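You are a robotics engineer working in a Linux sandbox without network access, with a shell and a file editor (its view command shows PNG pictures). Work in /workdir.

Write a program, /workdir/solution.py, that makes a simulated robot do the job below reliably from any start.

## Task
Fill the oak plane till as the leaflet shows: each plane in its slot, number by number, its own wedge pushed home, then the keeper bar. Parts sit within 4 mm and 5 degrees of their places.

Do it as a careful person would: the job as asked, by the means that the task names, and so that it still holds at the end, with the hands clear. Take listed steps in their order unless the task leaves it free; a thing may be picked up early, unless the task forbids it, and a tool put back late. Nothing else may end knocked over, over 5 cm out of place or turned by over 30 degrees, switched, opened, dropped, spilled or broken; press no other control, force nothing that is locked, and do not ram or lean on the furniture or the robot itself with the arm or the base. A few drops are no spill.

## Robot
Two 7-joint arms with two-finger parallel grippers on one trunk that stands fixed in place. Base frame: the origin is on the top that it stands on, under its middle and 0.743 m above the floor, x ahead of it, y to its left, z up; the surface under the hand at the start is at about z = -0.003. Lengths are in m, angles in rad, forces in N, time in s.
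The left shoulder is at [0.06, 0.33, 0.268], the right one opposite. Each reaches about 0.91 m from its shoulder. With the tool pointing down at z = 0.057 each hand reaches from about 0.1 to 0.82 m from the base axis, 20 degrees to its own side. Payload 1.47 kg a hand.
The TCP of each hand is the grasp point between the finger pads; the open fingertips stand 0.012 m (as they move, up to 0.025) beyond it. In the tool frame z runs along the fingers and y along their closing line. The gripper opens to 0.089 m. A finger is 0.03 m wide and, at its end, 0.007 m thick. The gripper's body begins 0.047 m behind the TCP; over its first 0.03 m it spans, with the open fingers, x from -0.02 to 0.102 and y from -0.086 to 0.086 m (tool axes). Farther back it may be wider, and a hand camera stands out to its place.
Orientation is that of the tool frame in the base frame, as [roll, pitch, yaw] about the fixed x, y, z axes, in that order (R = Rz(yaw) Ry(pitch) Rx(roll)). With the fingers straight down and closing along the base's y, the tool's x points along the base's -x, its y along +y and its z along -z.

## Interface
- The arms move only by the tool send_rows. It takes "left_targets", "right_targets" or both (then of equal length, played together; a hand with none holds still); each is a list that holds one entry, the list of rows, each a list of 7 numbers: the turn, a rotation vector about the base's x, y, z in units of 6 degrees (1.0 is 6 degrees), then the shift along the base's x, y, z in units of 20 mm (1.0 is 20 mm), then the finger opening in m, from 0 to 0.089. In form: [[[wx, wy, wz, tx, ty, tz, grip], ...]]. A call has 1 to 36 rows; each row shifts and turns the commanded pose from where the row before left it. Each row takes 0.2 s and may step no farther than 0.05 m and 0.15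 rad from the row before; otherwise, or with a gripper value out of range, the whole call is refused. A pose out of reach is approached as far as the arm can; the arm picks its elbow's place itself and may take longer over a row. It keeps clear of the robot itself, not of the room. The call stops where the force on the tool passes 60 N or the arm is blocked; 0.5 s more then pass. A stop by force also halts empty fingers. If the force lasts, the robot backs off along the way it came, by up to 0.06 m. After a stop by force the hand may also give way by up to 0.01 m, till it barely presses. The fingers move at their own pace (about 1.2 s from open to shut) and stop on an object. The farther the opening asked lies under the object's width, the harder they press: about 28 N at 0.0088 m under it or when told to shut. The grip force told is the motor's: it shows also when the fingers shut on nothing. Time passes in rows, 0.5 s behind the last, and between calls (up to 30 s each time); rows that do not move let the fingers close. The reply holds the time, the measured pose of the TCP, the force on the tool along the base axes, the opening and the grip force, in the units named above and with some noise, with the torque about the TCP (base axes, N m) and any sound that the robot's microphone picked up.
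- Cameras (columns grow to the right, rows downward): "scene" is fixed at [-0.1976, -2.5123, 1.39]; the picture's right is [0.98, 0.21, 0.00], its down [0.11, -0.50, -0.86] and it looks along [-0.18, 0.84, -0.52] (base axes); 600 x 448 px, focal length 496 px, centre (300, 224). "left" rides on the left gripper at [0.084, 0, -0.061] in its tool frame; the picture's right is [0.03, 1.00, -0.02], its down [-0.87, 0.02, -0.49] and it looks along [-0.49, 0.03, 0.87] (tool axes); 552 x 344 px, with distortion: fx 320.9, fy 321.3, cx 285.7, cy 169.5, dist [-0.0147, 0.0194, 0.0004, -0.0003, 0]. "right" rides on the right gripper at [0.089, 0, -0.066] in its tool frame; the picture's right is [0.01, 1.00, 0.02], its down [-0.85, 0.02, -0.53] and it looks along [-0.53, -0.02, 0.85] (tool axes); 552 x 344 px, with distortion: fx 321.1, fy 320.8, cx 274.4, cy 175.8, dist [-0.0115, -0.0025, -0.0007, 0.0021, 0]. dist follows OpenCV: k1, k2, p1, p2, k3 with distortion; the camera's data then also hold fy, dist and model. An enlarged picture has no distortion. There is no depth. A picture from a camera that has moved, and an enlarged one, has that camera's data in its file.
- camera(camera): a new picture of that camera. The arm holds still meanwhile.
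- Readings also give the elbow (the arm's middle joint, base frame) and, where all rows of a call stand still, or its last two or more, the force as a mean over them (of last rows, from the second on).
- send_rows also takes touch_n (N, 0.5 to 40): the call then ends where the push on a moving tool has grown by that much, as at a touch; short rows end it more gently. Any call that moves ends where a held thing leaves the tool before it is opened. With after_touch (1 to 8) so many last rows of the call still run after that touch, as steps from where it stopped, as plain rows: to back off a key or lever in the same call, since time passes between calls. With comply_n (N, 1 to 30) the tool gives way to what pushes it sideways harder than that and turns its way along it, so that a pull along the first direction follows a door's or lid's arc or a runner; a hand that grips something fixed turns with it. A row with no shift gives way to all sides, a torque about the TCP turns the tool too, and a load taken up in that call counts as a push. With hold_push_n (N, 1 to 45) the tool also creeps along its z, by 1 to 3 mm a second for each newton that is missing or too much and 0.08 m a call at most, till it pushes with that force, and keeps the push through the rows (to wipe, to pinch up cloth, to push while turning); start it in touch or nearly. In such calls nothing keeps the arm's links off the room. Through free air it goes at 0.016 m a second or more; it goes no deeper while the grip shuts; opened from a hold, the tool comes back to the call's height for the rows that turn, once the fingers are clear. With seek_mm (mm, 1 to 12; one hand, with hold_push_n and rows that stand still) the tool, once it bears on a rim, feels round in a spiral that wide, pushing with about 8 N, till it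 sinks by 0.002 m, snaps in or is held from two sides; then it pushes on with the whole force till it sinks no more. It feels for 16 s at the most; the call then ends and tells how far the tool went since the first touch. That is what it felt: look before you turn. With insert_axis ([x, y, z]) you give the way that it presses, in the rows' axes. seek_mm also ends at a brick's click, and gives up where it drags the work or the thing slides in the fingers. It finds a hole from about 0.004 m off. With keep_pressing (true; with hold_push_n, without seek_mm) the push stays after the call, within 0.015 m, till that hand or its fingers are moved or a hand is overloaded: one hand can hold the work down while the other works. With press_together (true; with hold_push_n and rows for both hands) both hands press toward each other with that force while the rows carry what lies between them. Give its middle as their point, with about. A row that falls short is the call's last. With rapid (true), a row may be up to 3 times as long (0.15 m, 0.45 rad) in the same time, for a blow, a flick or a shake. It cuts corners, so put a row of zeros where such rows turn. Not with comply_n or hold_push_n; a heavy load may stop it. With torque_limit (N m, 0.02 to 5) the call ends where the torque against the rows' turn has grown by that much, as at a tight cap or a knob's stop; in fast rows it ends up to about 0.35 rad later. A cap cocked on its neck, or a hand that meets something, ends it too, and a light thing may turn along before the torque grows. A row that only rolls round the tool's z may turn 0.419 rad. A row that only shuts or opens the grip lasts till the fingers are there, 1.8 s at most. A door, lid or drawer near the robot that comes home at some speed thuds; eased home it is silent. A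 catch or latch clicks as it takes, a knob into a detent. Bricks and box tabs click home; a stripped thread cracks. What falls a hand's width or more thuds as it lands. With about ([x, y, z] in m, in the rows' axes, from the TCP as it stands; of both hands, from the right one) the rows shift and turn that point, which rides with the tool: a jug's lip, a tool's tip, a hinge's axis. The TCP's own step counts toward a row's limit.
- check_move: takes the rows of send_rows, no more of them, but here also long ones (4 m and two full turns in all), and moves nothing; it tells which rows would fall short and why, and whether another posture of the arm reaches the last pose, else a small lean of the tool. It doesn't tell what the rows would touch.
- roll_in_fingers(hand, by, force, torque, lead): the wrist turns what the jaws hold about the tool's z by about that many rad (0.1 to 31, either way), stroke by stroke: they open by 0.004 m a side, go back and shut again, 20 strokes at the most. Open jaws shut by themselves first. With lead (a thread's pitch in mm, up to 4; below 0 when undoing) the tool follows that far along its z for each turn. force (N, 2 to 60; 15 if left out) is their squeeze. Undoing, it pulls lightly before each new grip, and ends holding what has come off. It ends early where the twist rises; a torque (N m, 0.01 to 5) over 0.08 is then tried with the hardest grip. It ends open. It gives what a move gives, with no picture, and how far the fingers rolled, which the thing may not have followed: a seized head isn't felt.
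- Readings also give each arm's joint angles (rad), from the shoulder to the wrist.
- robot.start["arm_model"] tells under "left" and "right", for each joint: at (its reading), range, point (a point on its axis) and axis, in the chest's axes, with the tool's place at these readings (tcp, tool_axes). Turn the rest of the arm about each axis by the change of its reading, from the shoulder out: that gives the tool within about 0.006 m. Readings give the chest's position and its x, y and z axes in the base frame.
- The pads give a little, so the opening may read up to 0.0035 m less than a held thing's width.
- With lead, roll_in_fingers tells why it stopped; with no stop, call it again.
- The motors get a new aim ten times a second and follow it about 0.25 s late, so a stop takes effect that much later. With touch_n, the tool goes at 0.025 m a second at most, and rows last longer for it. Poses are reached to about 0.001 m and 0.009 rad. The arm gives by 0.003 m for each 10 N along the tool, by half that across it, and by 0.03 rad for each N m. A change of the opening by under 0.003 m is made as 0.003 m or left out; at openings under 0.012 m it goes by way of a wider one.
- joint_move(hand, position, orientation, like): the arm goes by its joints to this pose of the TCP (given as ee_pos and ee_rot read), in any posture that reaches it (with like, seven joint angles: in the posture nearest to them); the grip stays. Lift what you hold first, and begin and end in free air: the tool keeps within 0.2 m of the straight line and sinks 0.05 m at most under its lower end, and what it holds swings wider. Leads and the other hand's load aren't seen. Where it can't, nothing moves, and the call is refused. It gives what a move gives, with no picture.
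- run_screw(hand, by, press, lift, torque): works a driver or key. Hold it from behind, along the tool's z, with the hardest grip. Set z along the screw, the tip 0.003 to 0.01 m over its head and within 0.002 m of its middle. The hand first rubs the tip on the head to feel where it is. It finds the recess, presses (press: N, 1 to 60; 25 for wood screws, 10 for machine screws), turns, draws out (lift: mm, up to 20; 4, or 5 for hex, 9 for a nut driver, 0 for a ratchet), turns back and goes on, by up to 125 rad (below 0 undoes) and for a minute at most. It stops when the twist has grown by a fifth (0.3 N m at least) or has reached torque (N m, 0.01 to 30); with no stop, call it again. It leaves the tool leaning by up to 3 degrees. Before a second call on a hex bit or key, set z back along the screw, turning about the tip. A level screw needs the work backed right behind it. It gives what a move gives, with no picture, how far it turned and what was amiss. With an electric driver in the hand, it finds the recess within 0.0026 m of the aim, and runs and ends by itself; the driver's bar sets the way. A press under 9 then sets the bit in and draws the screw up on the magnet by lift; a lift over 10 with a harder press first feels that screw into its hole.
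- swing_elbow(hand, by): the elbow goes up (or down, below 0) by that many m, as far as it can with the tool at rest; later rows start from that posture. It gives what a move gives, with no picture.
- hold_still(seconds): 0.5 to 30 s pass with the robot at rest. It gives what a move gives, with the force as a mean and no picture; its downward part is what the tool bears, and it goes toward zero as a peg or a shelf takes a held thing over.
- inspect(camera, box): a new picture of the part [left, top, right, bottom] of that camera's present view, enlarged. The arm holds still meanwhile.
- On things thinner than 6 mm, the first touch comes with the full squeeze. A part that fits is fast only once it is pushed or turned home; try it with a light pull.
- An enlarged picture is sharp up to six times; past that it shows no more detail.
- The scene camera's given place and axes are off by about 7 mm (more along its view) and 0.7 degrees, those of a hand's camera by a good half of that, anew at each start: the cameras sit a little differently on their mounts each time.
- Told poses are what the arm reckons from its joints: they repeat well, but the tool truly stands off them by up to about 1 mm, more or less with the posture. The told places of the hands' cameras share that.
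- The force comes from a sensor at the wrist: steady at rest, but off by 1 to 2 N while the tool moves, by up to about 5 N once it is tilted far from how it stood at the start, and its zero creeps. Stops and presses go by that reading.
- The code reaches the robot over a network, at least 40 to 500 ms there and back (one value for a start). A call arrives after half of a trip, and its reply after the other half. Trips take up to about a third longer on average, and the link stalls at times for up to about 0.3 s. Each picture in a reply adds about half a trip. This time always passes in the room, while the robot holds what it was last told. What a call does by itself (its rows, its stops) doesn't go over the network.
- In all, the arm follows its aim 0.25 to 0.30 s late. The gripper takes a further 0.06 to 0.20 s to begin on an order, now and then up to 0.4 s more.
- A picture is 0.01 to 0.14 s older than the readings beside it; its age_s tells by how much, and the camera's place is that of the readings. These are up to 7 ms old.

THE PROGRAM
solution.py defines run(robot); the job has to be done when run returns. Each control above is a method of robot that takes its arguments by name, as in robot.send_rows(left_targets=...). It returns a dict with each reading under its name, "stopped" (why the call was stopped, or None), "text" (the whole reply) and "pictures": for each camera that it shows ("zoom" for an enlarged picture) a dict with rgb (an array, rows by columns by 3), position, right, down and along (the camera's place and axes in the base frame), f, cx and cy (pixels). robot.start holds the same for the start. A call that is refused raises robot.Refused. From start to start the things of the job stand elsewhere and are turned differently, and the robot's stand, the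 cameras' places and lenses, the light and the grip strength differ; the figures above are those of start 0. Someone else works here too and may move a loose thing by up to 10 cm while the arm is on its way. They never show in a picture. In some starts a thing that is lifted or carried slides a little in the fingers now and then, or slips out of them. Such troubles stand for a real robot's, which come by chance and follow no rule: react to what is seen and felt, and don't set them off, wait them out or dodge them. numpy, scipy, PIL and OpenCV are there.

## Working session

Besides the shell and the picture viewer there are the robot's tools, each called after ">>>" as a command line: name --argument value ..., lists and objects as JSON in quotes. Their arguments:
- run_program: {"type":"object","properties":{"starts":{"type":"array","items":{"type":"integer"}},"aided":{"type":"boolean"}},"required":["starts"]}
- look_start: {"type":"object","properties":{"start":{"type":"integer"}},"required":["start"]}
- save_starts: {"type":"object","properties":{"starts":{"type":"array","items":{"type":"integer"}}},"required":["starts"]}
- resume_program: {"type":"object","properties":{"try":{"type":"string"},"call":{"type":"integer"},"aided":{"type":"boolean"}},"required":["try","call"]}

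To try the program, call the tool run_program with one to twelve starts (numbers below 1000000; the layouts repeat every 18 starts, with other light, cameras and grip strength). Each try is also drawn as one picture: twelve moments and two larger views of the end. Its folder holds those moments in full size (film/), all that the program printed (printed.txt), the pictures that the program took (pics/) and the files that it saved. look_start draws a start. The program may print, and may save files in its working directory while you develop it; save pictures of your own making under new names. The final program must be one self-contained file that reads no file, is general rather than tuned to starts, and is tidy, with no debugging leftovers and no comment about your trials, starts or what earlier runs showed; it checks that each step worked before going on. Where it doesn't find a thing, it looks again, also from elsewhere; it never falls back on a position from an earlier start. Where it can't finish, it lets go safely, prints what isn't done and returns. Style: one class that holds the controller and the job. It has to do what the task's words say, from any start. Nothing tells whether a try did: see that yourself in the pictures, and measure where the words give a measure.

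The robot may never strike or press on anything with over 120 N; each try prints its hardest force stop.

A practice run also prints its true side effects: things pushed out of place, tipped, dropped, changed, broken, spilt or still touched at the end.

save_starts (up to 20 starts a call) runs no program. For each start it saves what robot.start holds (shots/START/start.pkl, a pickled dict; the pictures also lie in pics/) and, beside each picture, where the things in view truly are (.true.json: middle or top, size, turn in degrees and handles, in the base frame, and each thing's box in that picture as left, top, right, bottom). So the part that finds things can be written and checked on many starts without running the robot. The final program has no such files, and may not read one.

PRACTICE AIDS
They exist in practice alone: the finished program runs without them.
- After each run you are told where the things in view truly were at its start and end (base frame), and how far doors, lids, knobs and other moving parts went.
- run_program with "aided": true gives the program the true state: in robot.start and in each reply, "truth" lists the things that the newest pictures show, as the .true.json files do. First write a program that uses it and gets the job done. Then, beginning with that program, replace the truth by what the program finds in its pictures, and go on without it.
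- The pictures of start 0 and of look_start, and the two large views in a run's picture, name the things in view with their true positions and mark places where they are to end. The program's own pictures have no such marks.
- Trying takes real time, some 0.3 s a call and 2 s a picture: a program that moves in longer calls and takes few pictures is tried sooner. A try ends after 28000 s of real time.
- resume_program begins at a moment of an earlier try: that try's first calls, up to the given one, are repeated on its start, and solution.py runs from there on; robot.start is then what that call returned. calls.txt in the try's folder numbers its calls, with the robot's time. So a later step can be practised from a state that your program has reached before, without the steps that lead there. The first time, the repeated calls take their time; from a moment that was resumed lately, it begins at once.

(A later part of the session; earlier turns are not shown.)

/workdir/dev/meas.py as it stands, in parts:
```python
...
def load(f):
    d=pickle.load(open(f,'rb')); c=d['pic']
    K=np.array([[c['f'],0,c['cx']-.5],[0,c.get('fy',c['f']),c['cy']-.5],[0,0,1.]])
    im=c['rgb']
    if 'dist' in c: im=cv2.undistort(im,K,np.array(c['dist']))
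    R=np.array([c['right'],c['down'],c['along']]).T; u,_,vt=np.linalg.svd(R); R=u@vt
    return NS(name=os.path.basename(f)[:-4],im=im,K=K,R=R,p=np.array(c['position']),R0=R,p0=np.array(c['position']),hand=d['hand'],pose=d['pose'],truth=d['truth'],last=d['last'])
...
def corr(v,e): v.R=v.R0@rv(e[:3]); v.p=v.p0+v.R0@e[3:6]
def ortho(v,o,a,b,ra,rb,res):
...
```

View /workdir/pics/m1.png

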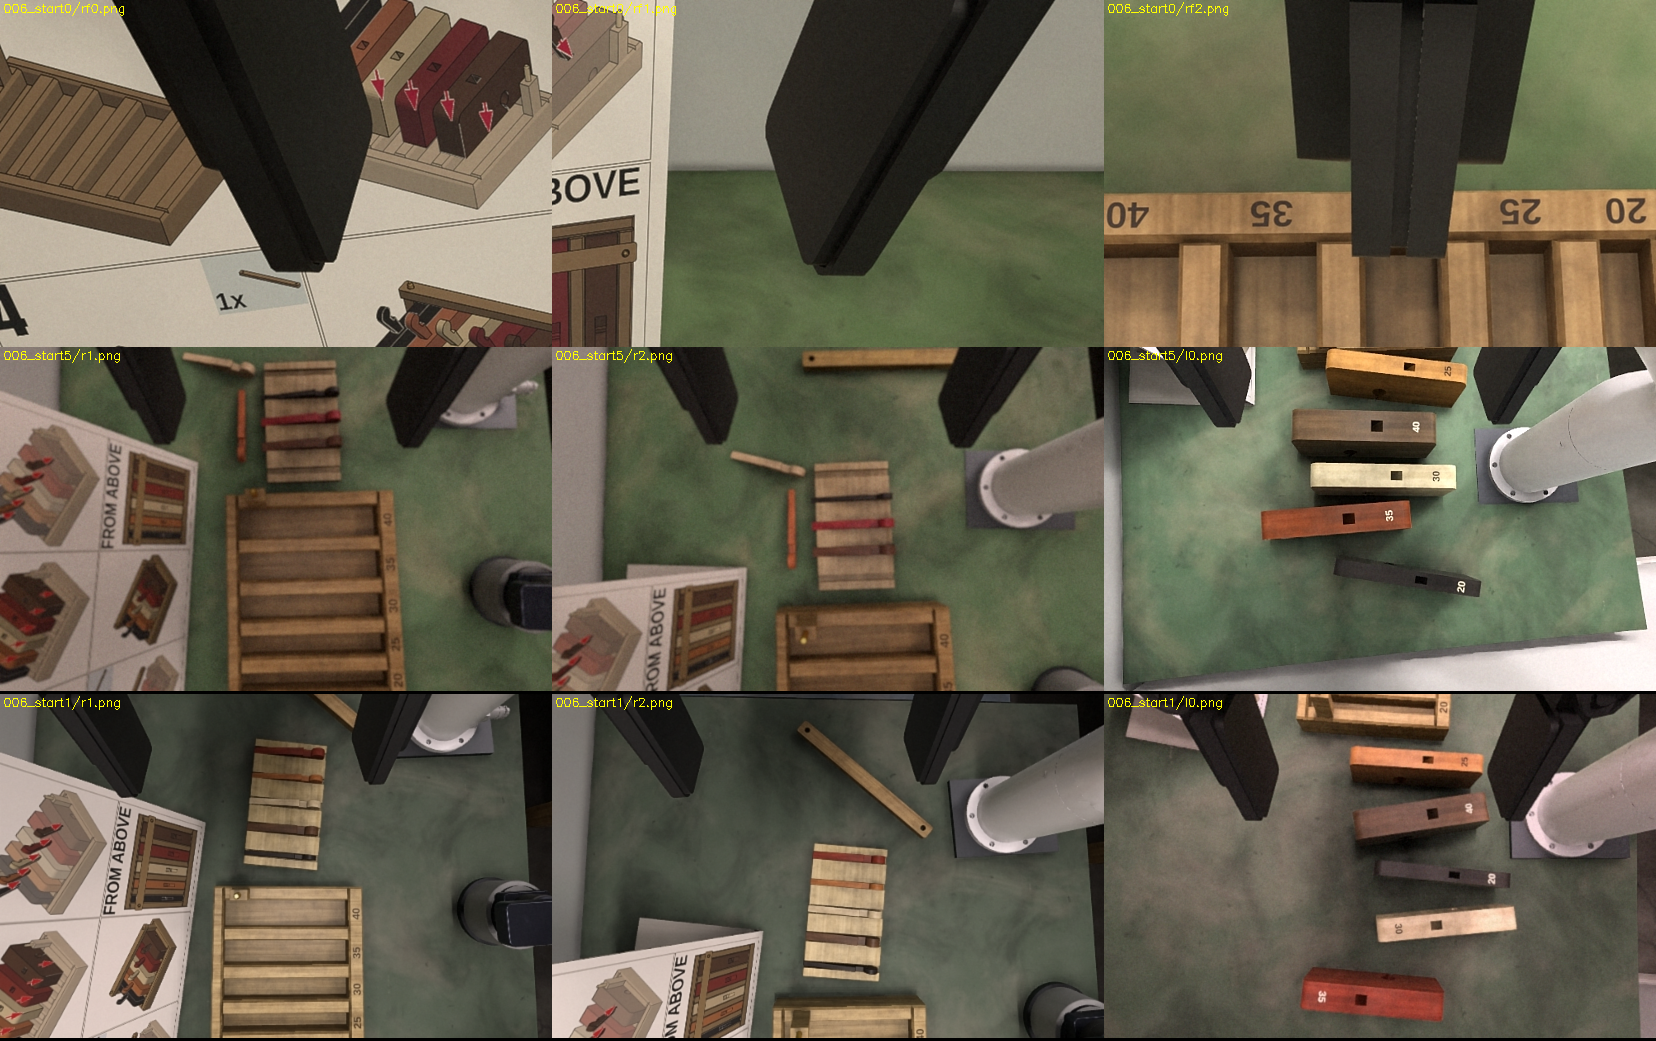

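>>> run_program --starts '[6,7,8,9,10,11,12,13,14,15,16,17]' --aided true

```text
start 6: the program ran to its end; ended at 38 s after 35 calls; force stops 0; side effects: none; picture: runs/007_start6/film.png
truly, at the start (base frame, m): black plane middle [0.378, 0.154, 0.028], turned 179.0 degrees; black wedge middle [0.267, -0.382, 0.014], turned -161.0 degrees; orange plane middle [0.383, 0.241, 0.028], turned -162.0 degrees; orange wedge middle [0.23, -0.272, 0.014], turned -161.0 degrees; cream plane middle [0.374, 0.44, 0.028], turned 158.0 degrees; cream wedge middle [0.28, -0.419, 0.014], turned -161.0 degrees; red plane middle [0.329, 0.107, 0.028], turned 1.0 degrees; red wedge middle [0.255, -0.345, 0.014], turned -161.0 degrees; brown plane middle [0.254, 0.321, 0.028], turned -4.0 degrees; brown wedge middle [0.242, -0.309, 0.014], turned -161.0 degrees; keeper bar middle [0.445, -0.481, 0.002], turned 87.0 degrees; leaflet middle [0.579, -0.095, 0.128], turned -83.0 degrees; oak plane till middle [0.316, -0.083, 0.05], turned -89.0 degrees
truly, at the end (base frame, m): black plane middle [0.378, 0.154, 0.028], turned 179.0 degrees; black wedge middle [0.267, -0.382, 0.014], turned -161.0 degrees; orange plane middle [0.383, 0.241, 0.028], turned -162.0 degrees; orange wedge middle [0.23, -0.272, 0.014], turned -161.0 degrees; cream plane middle [0.374, 0.44, 0.028], turned 158.0 degrees; cream wedge middle [0.28, -0.419, 0.014], turned -161.0 degrees; red plane middle [0.329, 0.107, 0.028], turned 1.0 degrees; red wedge middle [0.255, -0.345, 0.014], turned -161.0 degrees; brown plane middle [0.254, 0.321, 0.028], turned -4.0 degrees; brown wedge middle [0.242, -0.309, 0.014], turned -161.0 degrees; keeper bar middle [0.445, -0.481,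 0.002], turned 87.0 degrees; oak plane till middle [0.316, -0.083, 0.05], turned -89.0 degrees; leaflet middle [0.579, -0.095, 0.128], turned -83.0 degrees; wedge rest middle [0.253, -0.346, 0.002], turned -71.0 degrees

start 7: the program ran to its end; ended at 42 s after 36 calls; force stops 0; side effects: none; picture: runs/007_start7/film.png
truly, at the start (base frame, m): black plane middle [0.403, 0.266, 0.023], turned 176.0 degrees; black wedge middle [0.333, -0.236, 0.009], turned -170.0 degrees; orange plane middle [0.454, 0.608, 0.023], turned -175.0 degrees; orange wedge middle [0.477, -0.113, 0.001], turned -125.0 degrees; cream plane middle [0.293, 0.498, 0.023], turned -11.0 degrees; cream wedge middle [0.455, -0.237, 0.001], turned -107.0 degrees; red plane middle [0.404, 0.351, 0.023], turned 3.0 degrees; red wedge middle [0.326, -0.197, 0.009], turned -170.0 degrees; brown plane middle [0.412, 0.421, 0.023], turned -180.0 degrees; brown wedge middle [0.319, -0.157, 0.009], turned -170.0 degrees; keeper bar middle [0.306, -0.373, -0.003], turned 17.0 degrees; leaflet middle [0.63, 0.008, 0.123], turned -91.0 degrees; oak plane till middle [0.35, 0.086, 0.044], turned -90.0 degrees; wedge rest middle [0.323, -0.197, -0.003], turned -80.0 degrees
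truly, at the end (base frame, m): black plane middle [0.403, 0.266, 0.023], turned 176.0 degrees; black wedge middle [0.333, -0.236, 0.009], turned -170.0 degrees; orange plane middle [0.454, 0.608, 0.023], turned -175.0 degrees; orange wedge middle [0.477, -0.113, 0.001], turned -125.0 degrees; cream plane middle [0.293, 0.498, 0.023], turned -11.0 degrees; cream wedge middle [0.455, -0.237, 0.001], turned -107.0 degrees; red plane middle [0.404, 0.351, 0.023], turned 3.0 degrees; red wedge middle [0.326, -0.197, 0.009], turned -170.0 degrees; brown plane middle [0.412, 0.421, 0.023], turned -180.0 degrees; brown wedge middle [0.319, -0.157, 0.009], turned -170.0 degrees; keeper bar middle [0.306, -0.373, -0.003], turned 17.0 degrees; oak plane till middle [0.35, 0.086, 0.044], turned -90.0 degrees; leaflet middle [0.63, 0.008, 0.123], turned -91.0 degrees; wedge rest middle [0.323, -0.197, -0.003], turned -80.0 degrees

start 8: the program ran to its end; ended at 44 s after 35 calls; force stops 0; side effects: none; picture: runs/007_start8/film.png
truly, at the start (base frame, m): black plane middle [0.261, 0.422, 0.031], turned 179.0 degrees; black wedge middle [0.276, -0.294, 0.017], turned 178.0 degrees; orange plane middle [0.236, 0.514, 0.031], turned -17.0 degrees; orange wedge middle [0.282, -0.164, 0.017], turned 178.0 degrees; cream plane middle [0.265, 0.276, 0.031], turned -162.0 degrees; cream wedge middle [0.275, -0.337, 0.017], turned 178.0 degrees; red plane middle [0.354, 0.355, 0.031], turned 169.0 degrees; red wedge middle [0.278, -0.251, 0.017], turned 178.0 degrees; brown plane middle [0.365, 0.227, 0.031], turned -175.0 degrees; brown wedge middle [0.495, -0.221, 0.009], turned 74.0 degrees; keeper bar middle [0.257, -0.429, 0.004], turned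 162.0 degrees; leaflet middle [0.599, 0.112, 0.13], turned -85.0 degrees; oak plane till middle [0.324, 0.02, 0.053], turned -89.0 degrees; wedge rest middle [0.276, -0.25, 0.004], turned -92.0 degrees
truly, at the end (base frame, m): black plane middle [0.261, 0.422, 0.031], turned 179.0 degrees; black wedge middle [0.276, -0.294, 0.017], turned 178.0 degrees; orange plane middle [0.236, 0.514, 0.031], turned -17.0 degrees; orange wedge middle [0.282, -0.164, 0.017], turned 178.0 degrees; cream plane middle [0.265, 0.276, 0.031], turned -162.0 degrees; cream wedge middle [0.275, -0.337, 0.017], turned 178.0 degrees; red plane middle [0.354, 0.355, 0.031], turned 169.0 degrees; red wedge middle [0.278, -0.251, 0.017], turned 178.0 degrees; brown plane middle [0.365, 0.227, 0.031], turned -175.0 degrees; brown wedge middle [0.495, -0.221, 0.009], turned 74.0 degrees; keeper bar middle [0.257, -0.429, 0.004], turned 162.0 degrees; oak plane till middle [0.324, 0.02, 0.053], turned -89.0 degrees; leaflet middle [0.599, 0.112, 0.13], turned -85.0 degrees; wedge rest middle [0.276, -0.25, 0.004], turned -92.0 degrees

start 9: the program ran to its end; ended at 34 s after 36 calls; force stops 0; side effects: none; picture: runs/007_start9/film.png
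truly, at the start (base frame, m): black plane middle [0.312, 0.333, 0.025], turned -175.0 degrees; orange plane middle [0.179, 0.209, 0.025], turned -172.0 degrees; cream plane middle [0.375, 0.294, 0.025], turned 11.0 degrees; red plane middle [0.51, 0.477, 0.025], turned -2.0 degrees; brown plane middle [0.443, 0.398, 0.025], turned -178.0 degrees; keeper bar middle [0.236, -0.453, -0.001], turned 26.0 degrees; leaflet middle [0.6, 0.098, 0.124], turned -98.0 degrees; oak plane till middle [0.329, 0.022, 0.047], turned -90.0 degrees
truly, at the end (base frame, m): black plane middle [0.312, 0.333, 0.025], turned -175.0 degrees; black wedge middle [0.3, -0.285, 0.012], turned 178.0 degrees; orange plane middle [0.179, 0.209, 0.025], turned -172.0 degrees; orange wedge middle [0.305, -0.163, 0.012], turned 178.0 degrees; cream plane middle [0.375, 0.294, 0.025], turned 11.0 degrees; cream wedge middle [0.298, -0.325, 0.012], turned 178.0 degrees; red plane middle [0.51, 0.477, 0.025], turned -2.0 degrees; red wedge middle [0.301, -0.244, 0.012], turned 178.0 degrees; brown plane middle [0.443, 0.398, 0.025], turned -178.0 degrees; brown wedge middle [0.303, -0.204, 0.012], turned 178.0 degrees; keeper bar middle [0.236, -0.453, -0.001], turned 26.0 degrees; oak plane till middle [0.329, 0.022, 0.047], turned -90.0 degrees; leaflet middle [0.6, 0.098, 0.124], turned -98.0 degrees; wedge rest middle [0.299, -0.244, -0.001], turned -92.0 degrees

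start 10: the program ran to its end; ended at 39 s after 36 calls; force stops 0; side effects: none; picture: runs/007_start10/film.png
truly, at the start (base frame, m): black plane middle [0.322, 0.33, 0.03], turned -180.0 degrees; orange plane middle [0.167, 0.499, 0.03], turned -65.0 degrees; orange wedge middle [0.356, -0.176, 0.018], turned 179.0 degrees; cream plane middle [0.271, 0.193, 0.03], turned -174.0 degrees; cream wedge middle [0.497, -0.208, 0.009], turned -80.0 degrees; red plane middle [0.273, 0.371, 0.03], turned -179.0 degrees; red wedge middle [0.355, -0.255, 0.018], turned 179.0 degrees; brown plane middle [0.392, 0.254, 0.03], turned 176.0 degrees; brown wedge middle [0.356, -0.215, 0.018], turned 179.0 degrees; keeper bar middle [0.519, -0.456, 0.005], turned 34.0 degrees; leaflet middle [0.629, -0.034, 0.131], turned -87.0 degrees; oak plane till middle [0.362, 0.005, 0.05], turned -84.0 degrees; wedge rest middle [0.353, -0.255, 0.006], turned -91.0 degrees
truly, at the end (base frame, m): black plane middle [0.322, 0.33, 0.03], turned -180.0 degrees; black wedge middle [0.354, -0.294, 0.018], turned 179.0 degrees; orange plane middle [0.167, 0.499, 0.03], turned -65.0 degrees; orange wedge middle [0.356, -0.176, 0.018], turned 179.0 degrees; cream plane middle [0.271, 0.193, 0.03], turned -174.0 degrees; cream wedge middle [0.497, -0.208, 0.009], turned -80.0 degrees; red plane middle [0.273, 0.371, 0.03], turned -179.0 degrees; red wedge middle [0.355, -0.255, 0.018], turned 179.0 degrees; brown plane middle [0.392, 0.254, 0.03], turned 176.0 degrees; brown wedge middle [0.356, -0.215, 0.018], turned 179.0 degrees; keeper bar middle [0.519, -0.456, 0.005], turned 34.0 degrees; oak plane till middle [0.362, 0.005, 0.05], turned -84.0 degrees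; leaflet middle [0.629, -0.034, 0.131], turned -87.0 degrees; wedge rest middle [0.353, -0.255, 0.006], turned -91.0 degrees

start 11: the program ran to its end; ended at 32 s after 35 calls; force stops 0; side effects: none; picture: runs/007_start11/film.png
truly, at the start (base frame, m): black plane middle [0.358, 0.244, 0.031], turned 1.0 degrees; black wedge middle [0.305, -0.288, 0.015], turned -168.0 degrees; orange plane middle [0.36, 0.362, 0.031], turned 0.0 degrees; orange wedge middle [0.278, -0.161, 0.015], turned -168.0 degrees; cream plane middle [0.239, 0.524, 0.031], turned -2.0 degrees; cream wedge middle [0.315, -0.33, 0.015], turned -168.0 degrees; red plane middle [0.243, 0.411, 0.031], turned -173.0 degrees; red wedge middle [0.296, -0.246, 0.015], turned -168.0 degrees; brown plane middle [0.275, 0.305, 0.031], turned -180.0 degrees; brown wedge middle [0.416, -0.233, 0.007], turned 110.0 degrees; keeper bar middle [0.382, -0.453, 0.002], turned -18.0 degrees; leaflet middle [0.583, 0.061, 0.127], turned -87.0 degrees; oak plane till middle [0.287, 0.046, 0.054], turned -87.0 degrees; wedge rest middle [0.294, -0.246, 0.001], turned -78.0 degrees
truly, at the end (base frame, m): black plane middle [0.358, 0.244, 0.031], turned 1.0 degrees; black wedge middle [0.305, -0.288, 0.015], turned -168.0 degrees; orange plane middle [0.36, 0.362, 0.031], turned 0.0 degrees; orange wedge middle [0.278, -0.161, 0.015], turned -168.0 degrees; cream plane middle [0.239, 0.524, 0.031], turned -2.0 degrees; red plane middle [0.243, 0.411, 0.031], turned -173.0 degrees; red wedge middle [0.296, -0.246, 0.015], turned -168.0 degrees; brown plane middle [0.275, 0.305, 0.031], turned -180.0 degrees; brown wedge middle [0.416, -0.233, 0.007], turned 110.0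 degrees; keeper bar middle [0.382, -0.453, 0.002], turned -18.0 degrees; oak plane till middle [0.287, 0.046, 0.054], turned -87.0 degrees; leaflet middle [0.583, 0.061, 0.127], turned -87.0 degrees; wedge rest middle [0.294, -0.246, 0.001], turned -78.0 degrees

start 12: the program ran to its end; ended at 31 s after 35 calls; force stops 0; side effects: none; picture: runs/007_start12/film.png
truly, at the start (base frame, m): black plane middle [0.236, 0.474, 0.03], turned 178.0 degrees; black wedge middle [0.339, -0.196, 0.015], turned 179.0 degrees; orange plane middle [0.247, 0.531, 0.03], turned 168.0 degrees; orange wedge middle [0.341, -0.061, 0.015], turned 179.0 degrees; cream plane middle [0.377, 0.656, 0.03], turned -21.0 degrees; cream wedge middle [0.34, -0.106, 0.015], turned 179.0 degrees; red plane middle [0.284, 0.311, 0.03], turned 177.0 degrees; red wedge middle [0.338, -0.241, 0.015], turned 179.0 degrees; brown plane middle [0.372, 0.401, 0.03], turned 16.0 degrees; brown wedge middle [0.339, -0.151, 0.015], turned 179.0 degrees; keeper bar middle [0.363, -0.342, 0.002], turned 20.0 degrees; leaflet middle [0.571, 0.066, 0.127], turned -92.0 degrees; oak plane till middle [0.324, 0.125, 0.053], turned -92.0 degrees; wedge rest middle [0.337, -0.151, 0.002], turned -91.0 degrees
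truly, at the end (base frame, m): black plane middle [0.236, 0.474, 0.03], turned 178.0 degrees; black wedge middle [0.339, -0.196, 0.015], turned 179.0 degrees; orange plane middle [0.247, 0.531, 0.03], turned 168.0 degrees; orange wedge middle [0.341, -0.061, 0.015], turned 179.0 degrees; cream plane middle [0.377, 0.656, 0.03], turned -21.0 degrees; cream wedge middle [0.34, -0.106, 0.015], turned 179.0 degrees; red plane middle [0.284, 0.311, 0.03], turned 177.0 degrees; red wedge middle [0.338, -0.241, 0.015], turned 179.0 degrees; brown plane middle [0.372, 0.401, 0.03], turned 16.0 degrees; brown wedge middle [0.339, -0.151, 0.015], turned 179.0 degrees; keeper bar middle [0.363, -0.342, 0.002], turned 20.0 degrees; oak plane till middle [0.324, 0.125, 0.053], turned -92.0 degrees; leaflet middle [0.571, 0.066, 0.127], turned -92.0 degrees; wedge rest middle [0.337, -0.151, 0.002], turned -91.0 degrees

start 13: the program ran to its end; ended at 44 s after 35 calls; force stops 0; side effects: none; picture: runs/007_start13/film.png
truly, at the start (base frame, m): black plane middle [0.366, 0.308, 0.03], turned 173.0 degrees; black wedge middle [0.305, -0.343, 0.014], turned -173.0 degrees; orange plane middle [0.283, 0.202, 0.03], turned 170.0 degrees; orange wedge middle [0.291, -0.221, 0.014], turned -173.0 degrees; cream plane middle [0.329, 0.5, 0.03], turned -132.0 degrees; cream wedge middle [0.42, -0.358, 0.005], turned 81.0 degrees; red plane middle [0.361, 0.379, 0.03], turned -173.0 degrees; red wedge middle [0.295, -0.262, 0.014], turned -173.0 degrees; brown plane middle [0.384, 0.255, 0.03], turned 173.0 degrees; brown wedge middle [0.3, -0.302, 0.014], turned -173.0 degrees; keeper bar middle [0.402, -0.525, 0.001], turned -164.0 degrees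; leaflet middle [0.612, -0.004, 0.126], turned -97.0 degrees; oak plane till middle [0.335, -0.014, 0.053], turned -95.0 degrees
truly, at the end (base frame, m): black plane middle [0.366, 0.308, 0.03], turned 173.0 degrees; black wedge middle [0.305, -0.343, 0.014], turned -173.0 degrees; orange plane middle [0.283, 0.202, 0.03], turned 170.0 degrees; orange wedge middle [0.291, -0.221, 0.014], turned -173.0 degrees; cream plane middle [0.329, 0.5, 0.03], turned -132.0 degrees; cream wedge middle [0.42, -0.358, 0.005], turned 81.0 degrees; red plane middle [0.361, 0.379, 0.03], turned -173.0 degrees; red wedge middle [0.295, -0.262, 0.014], turned -173.0 degrees; brown plane middle [0.384, 0.255, 0.03], turned 173.0 degrees; brown wedge middle [0.3, -0.302, 0.014], turned -173.0 degrees; keeper bar middle [0.402, -0.525, 0.001], turned -164.0 degrees; oak plane till middle [0.335, -0.014, 0.053], turned -95.0 degrees; leaflet middle [0.612, -0.004, 0.126], turned -97.0 degrees; wedge rest middle [0.298, -0.303, 0.0], turned -83.0 degrees

start 14: the program ran to its end; ended at 37 s after 36 calls; force stops 0; side effects: none; picture: runs/007_start14/film.png
truly, at the start (base frame, m): black plane middle [0.119, 0.545, 0.029], turned -148.0 degrees; black wedge middle [0.525, -0.263, 0.007], turned -109.0 degrees; orange plane middle [0.312, 0.225, 0.029], turned -169.0 degrees; orange wedge middle [0.344, -0.156, 0.015], turned -5.0 degrees; cream plane middle [0.383, 0.387, 0.029], turned -168.0 degrees; cream wedge middle [0.34, -0.201, 0.015], turned -5.0 degrees; red plane middle [0.316, 0.311, 0.029], turned -179.0 degrees; brown plane middle [0.201, 0.451, 0.029], turned -165.0 degrees; brown wedge middle [0.336, -0.245, 0.015], turned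 -5.0 degrees; keeper bar middle [0.347, -0.44, 0.003], turned -167.0 degrees; oak plane till middle [0.347, 0.051, 0.05], turned -84.0 degrees; leaflet middle [0.611, 0.108, 0.128], turned -84.0 degrees; wedge rest middle [0.333, -0.245, 0.003], turned -95.0 degrees
truly, at the end (base frame, m): black plane middle [0.119, 0.545, 0.029], turned -148.0 degrees; orange plane middle [0.312, 0.225, 0.029], turned -169.0 degrees; orange wedge middle [0.344, -0.156, 0.015], turned -5.0 degrees; cream plane middle [0.383, 0.387, 0.029], turned -168.0 degrees; cream wedge middle [0.34, -0.201, 0.015], turned -5.0 degrees; red plane middle [0.316, 0.311, 0.029], turned -179.0 degrees; brown plane middle [0.201, 0.451, 0.029], turned -165.0 degrees; keeper bar middle [0.347, -0.44, 0.003], turned -167.0 degrees; oak plane till middle [0.347, 0.051, 0.05], turned -84.0 degrees; leaflet middle [0.611, 0.108, 0.128], turned -84.0 degrees; wedge rest middle [0.333, -0.245, 0.003], turned -95.0 degrees

start 15: the program ran to its end; ended at 35 s after 36 calls; force stops 0; side effects: none; picture: runs/007_start15/film.png
truly, at the start (base frame, m): black plane middle [0.347, 0.22, 0.029], turned -178.0 degrees; orange plane middle [0.297, 0.272, 0.029], turned -172.0 degrees; cream plane middle [0.28, 0.534, 0.029], turned -155.0 degrees; cream wedge middle [0.438, -0.244, 0.005], turned -101.0 degrees; red plane middle [0.214, 0.412, 0.029], turned 173.0 degrees; red wedge middle [0.321, -0.265, 0.013], turned -171.0 degrees; brown plane middle [0.299, 0.337, 0.029], turned 6.0 degrees; keeper bar middle [0.462, -0.411, 0.0], turned 14.0 degrees; leaflet middle [0.596, -0.023, 0.125], turned -86.0 degrees; oak plane till middle [0.328, 0.02, 0.052], turned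 -85.0 degrees
truly, at the end (base frame, m): black plane middle [0.347, 0.22, 0.029], turned -178.0 degrees; black wedge middle [0.327, -0.306, 0.013], turned -171.0 degrees; orange plane middle [0.297, 0.272, 0.029], turned -172.0 degrees; orange wedge middle [0.309, -0.183, 0.013], turned -171.0 degrees; cream plane middle [0.28, 0.534, 0.029], turned -155.0 degrees; cream wedge middle [0.438, -0.244, 0.005], turned -101.0 degrees; red plane middle [0.214, 0.412, 0.029], turned 173.0 degrees; red wedge middle [0.321, -0.265, 0.013], turned -171.0 degrees; brown plane middle [0.299, 0.337, 0.029], turned 6.0 degrees; brown wedge middle [0.315, -0.224, 0.013], turned -171.0 degrees; keeper bar middle [0.462, -0.411, 0.0], turned 14.0 degrees; oak plane till middle [0.328, 0.02, 0.052], turned -85.0 degrees; leaflet middle [0.596, -0.023, 0.125], turned -86.0 degrees; wedge rest middle [0.319, -0.266, 0.0], turned -81.0 degrees

start 16: the program ran to its end; ended at 40 s after 36 calls; force stops 0; side effects: none; picture: runs/007_start16/film.png
truly, at the start (base frame, m): black plane middle [0.26, 0.484, 0.029], turned 180.0 degrees; black wedge middle [0.563, -0.06, 0.005], turned -180.0 degrees; orange plane middle [0.333, 0.423, 0.029], turned 17.0 degrees; cream plane middle [0.247, 0.631, 0.029], turned 171.0 degrees; cream wedge middle [0.47, -0.169, 0.005], turned -145.0 degrees; red plane middle [0.358, 0.734, 0.029], turned -2.0 degrees; red wedge middle [0.282, -0.049, 0.013], turned -165.0 degrees; brown plane middle [0.112, 0.539, 0.029], turned 0.0 degrees; keeper bar middle [0.403, -0.271, 0.0], turned 15.0 degrees; wedge rest middle [0.28, -0.049, 0.0], turned -75.0 degrees; oak plane till middle [0.31, 0.24, 0.052], turned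 -83.0 degrees; leaflet middle [0.593, 0.301, 0.125], turned -80.0 degrees
truly, at the end (base frame, m): black plane middle [0.26, 0.484, 0.029], turned 180.0 degrees; orange plane middle [0.333, 0.423, 0.029], turned 17.0 degrees; orange wedge middle [0.261, 0.034, 0.013], turned -165.0 degrees; cream plane middle [0.247, 0.631, 0.029], turned 171.0 degrees; red plane middle [0.358, 0.734, 0.029], turned -2.0 degrees; red wedge middle [0.282, -0.049, 0.013], turned -165.0 degrees; brown plane middle [0.112, 0.539, 0.029], turned 0.0 degrees; brown wedge middle [0.271, -0.007, 0.013], turned -165.0 degrees; keeper bar middle [0.403, -0.271, 0.0], turned 15.0 degrees; oak plane till middle [0.31, 0.24, 0.052], turned -83.0 degrees; leaflet middle [0.593, 0.301, 0.125], turned -80.0 degrees; wedge rest middle [0.28, -0.049, 0.0], turned -75.0 degrees
truly, parts that move: flat brown box inner wall turns from 90 (shut) to 0 (open) degrees: -0 at the start, -0 to -0 on the way, -0 at the end; flat brown box front wall turns from 90 (shut) to 0 (open) degrees: -0 at the start, -0 to -0 on the way, -0 at the end; flat brown box wall top turns from 90 (shut) to 0 (open) degrees: -0 at the start, -0 to -0 on the way, -0 at the end; flat brown box left front ear turns from 90 (shut) to 0 (open) degrees: -0 at the start, -0 to -0 on the way, -0 at the end

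start 17: the program ran to its end; ended at 32 s after 35 calls; force stops 0; side effects: none; picture: runs/007_start17/film.png
truly, at the start (base frame, m): black plane middle [0.337, 0.261, 0.027], turned -8.0 degrees; black wedge middle [0.427, -0.314, 0.003], turned -144.0 degrees; orange plane middle [0.253, 0.496, 0.027], turned -140.0 degrees; orange wedge middle [0.275, -0.184, 0.012], turned 174.0 degrees; cream plane middle [0.373, 0.385, 0.027], turned 175.0 degrees; cream wedge middle [0.257, -0.359, 0.012], turned 174.0 degrees; red plane middle [0.33, 0.181, 0.027], turned -6.0 degrees; red wedge middle [0.266, -0.272, 0.012], turned 174.0 degrees; brown plane middle [0.317, 0.317, 0.027], turned -12.0 degrees; brown wedge middle [0.271, -0.228, 0.012], turned 174.0 degrees; keeper bar middle [0.235, -0.482, -0.001], turned 19.0 degrees; leaflet middle [0.558, -0.015, 0.124], turned -92.0 degrees; oak plane till middle [0.289, 0.002, 0.049], turned -96.0 degrees
truly, at the end (base frame, m): black plane middle [0.337, 0.261, 0.027], turned -8.0 degrees; black wedge middle [0.427, -0.314, 0.003], turned -144.0 degrees; orange plane middle [0.253, 0.496, 0.027], turned -140.0 degrees; orange wedge middle [0.275, -0.184, 0.012], turned 174.0 degrees; cream wedge middle [0.257, -0.359, 0.012], turned 174.0 degrees; red plane middle [0.33, 0.181, 0.027], turned -6.0 degrees; red wedge middle [0.266, -0.272, 0.012], turned 174.0 degrees; brown plane middle [0.317, 0.317, 0.027], turned -12.0 degrees; brown wedge middle [0.271, -0.228, 0.012], turned 174.0 degrees; keeper bar middle [0.235, -0.482, -0.001], turned 19.0 degrees; oak plane till middle [0.289, 0.002, 0.049], turned -96.0 degrees; leaflet middle [0.558, -0.015, 0.124], turned -92.0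 degrees; wedge rest middle [0.264, -0.271, -0.001], turned -96.0 degrees
```

```bash
cd /workdir; mkdir -p data; for s in $(seq 0 17); do ln -sfn ../$(ls -d runs/00[67]_start$s) data/$s; done
cat > dev/t6.py <<'E'
from edge import *
# finger outline in the tool frame, with the camera errors found from the till / plane fits
E={'right':[-2.3,2,-2,2.5,.2,-3.8],'left':[2.7,-2.3,5.5,2.5,-3.9,-12.9]}
ims=[]
for n,y in(('rf0',.0444),('rf1',-.0444),('lf0',.0444),('lf1',-.0444)):
    v=load('data/0/%s.pkl'%n);corr(v,np.array(E[v.hand])*1e-3);p,R=v.pose
    v.im=(255*(v.im/255.)**.7).astype(np.uint8)
    ims.append(ortho(v,p+R[:,1]*y,R[:,0],-R[:,2],(-.025,.035),(-.02,.035),.00015))
cv2.imwrite('pics/m1.png',np.hstack(ims))
E
python3 dev/t6.py
```

```text
(no output)
```

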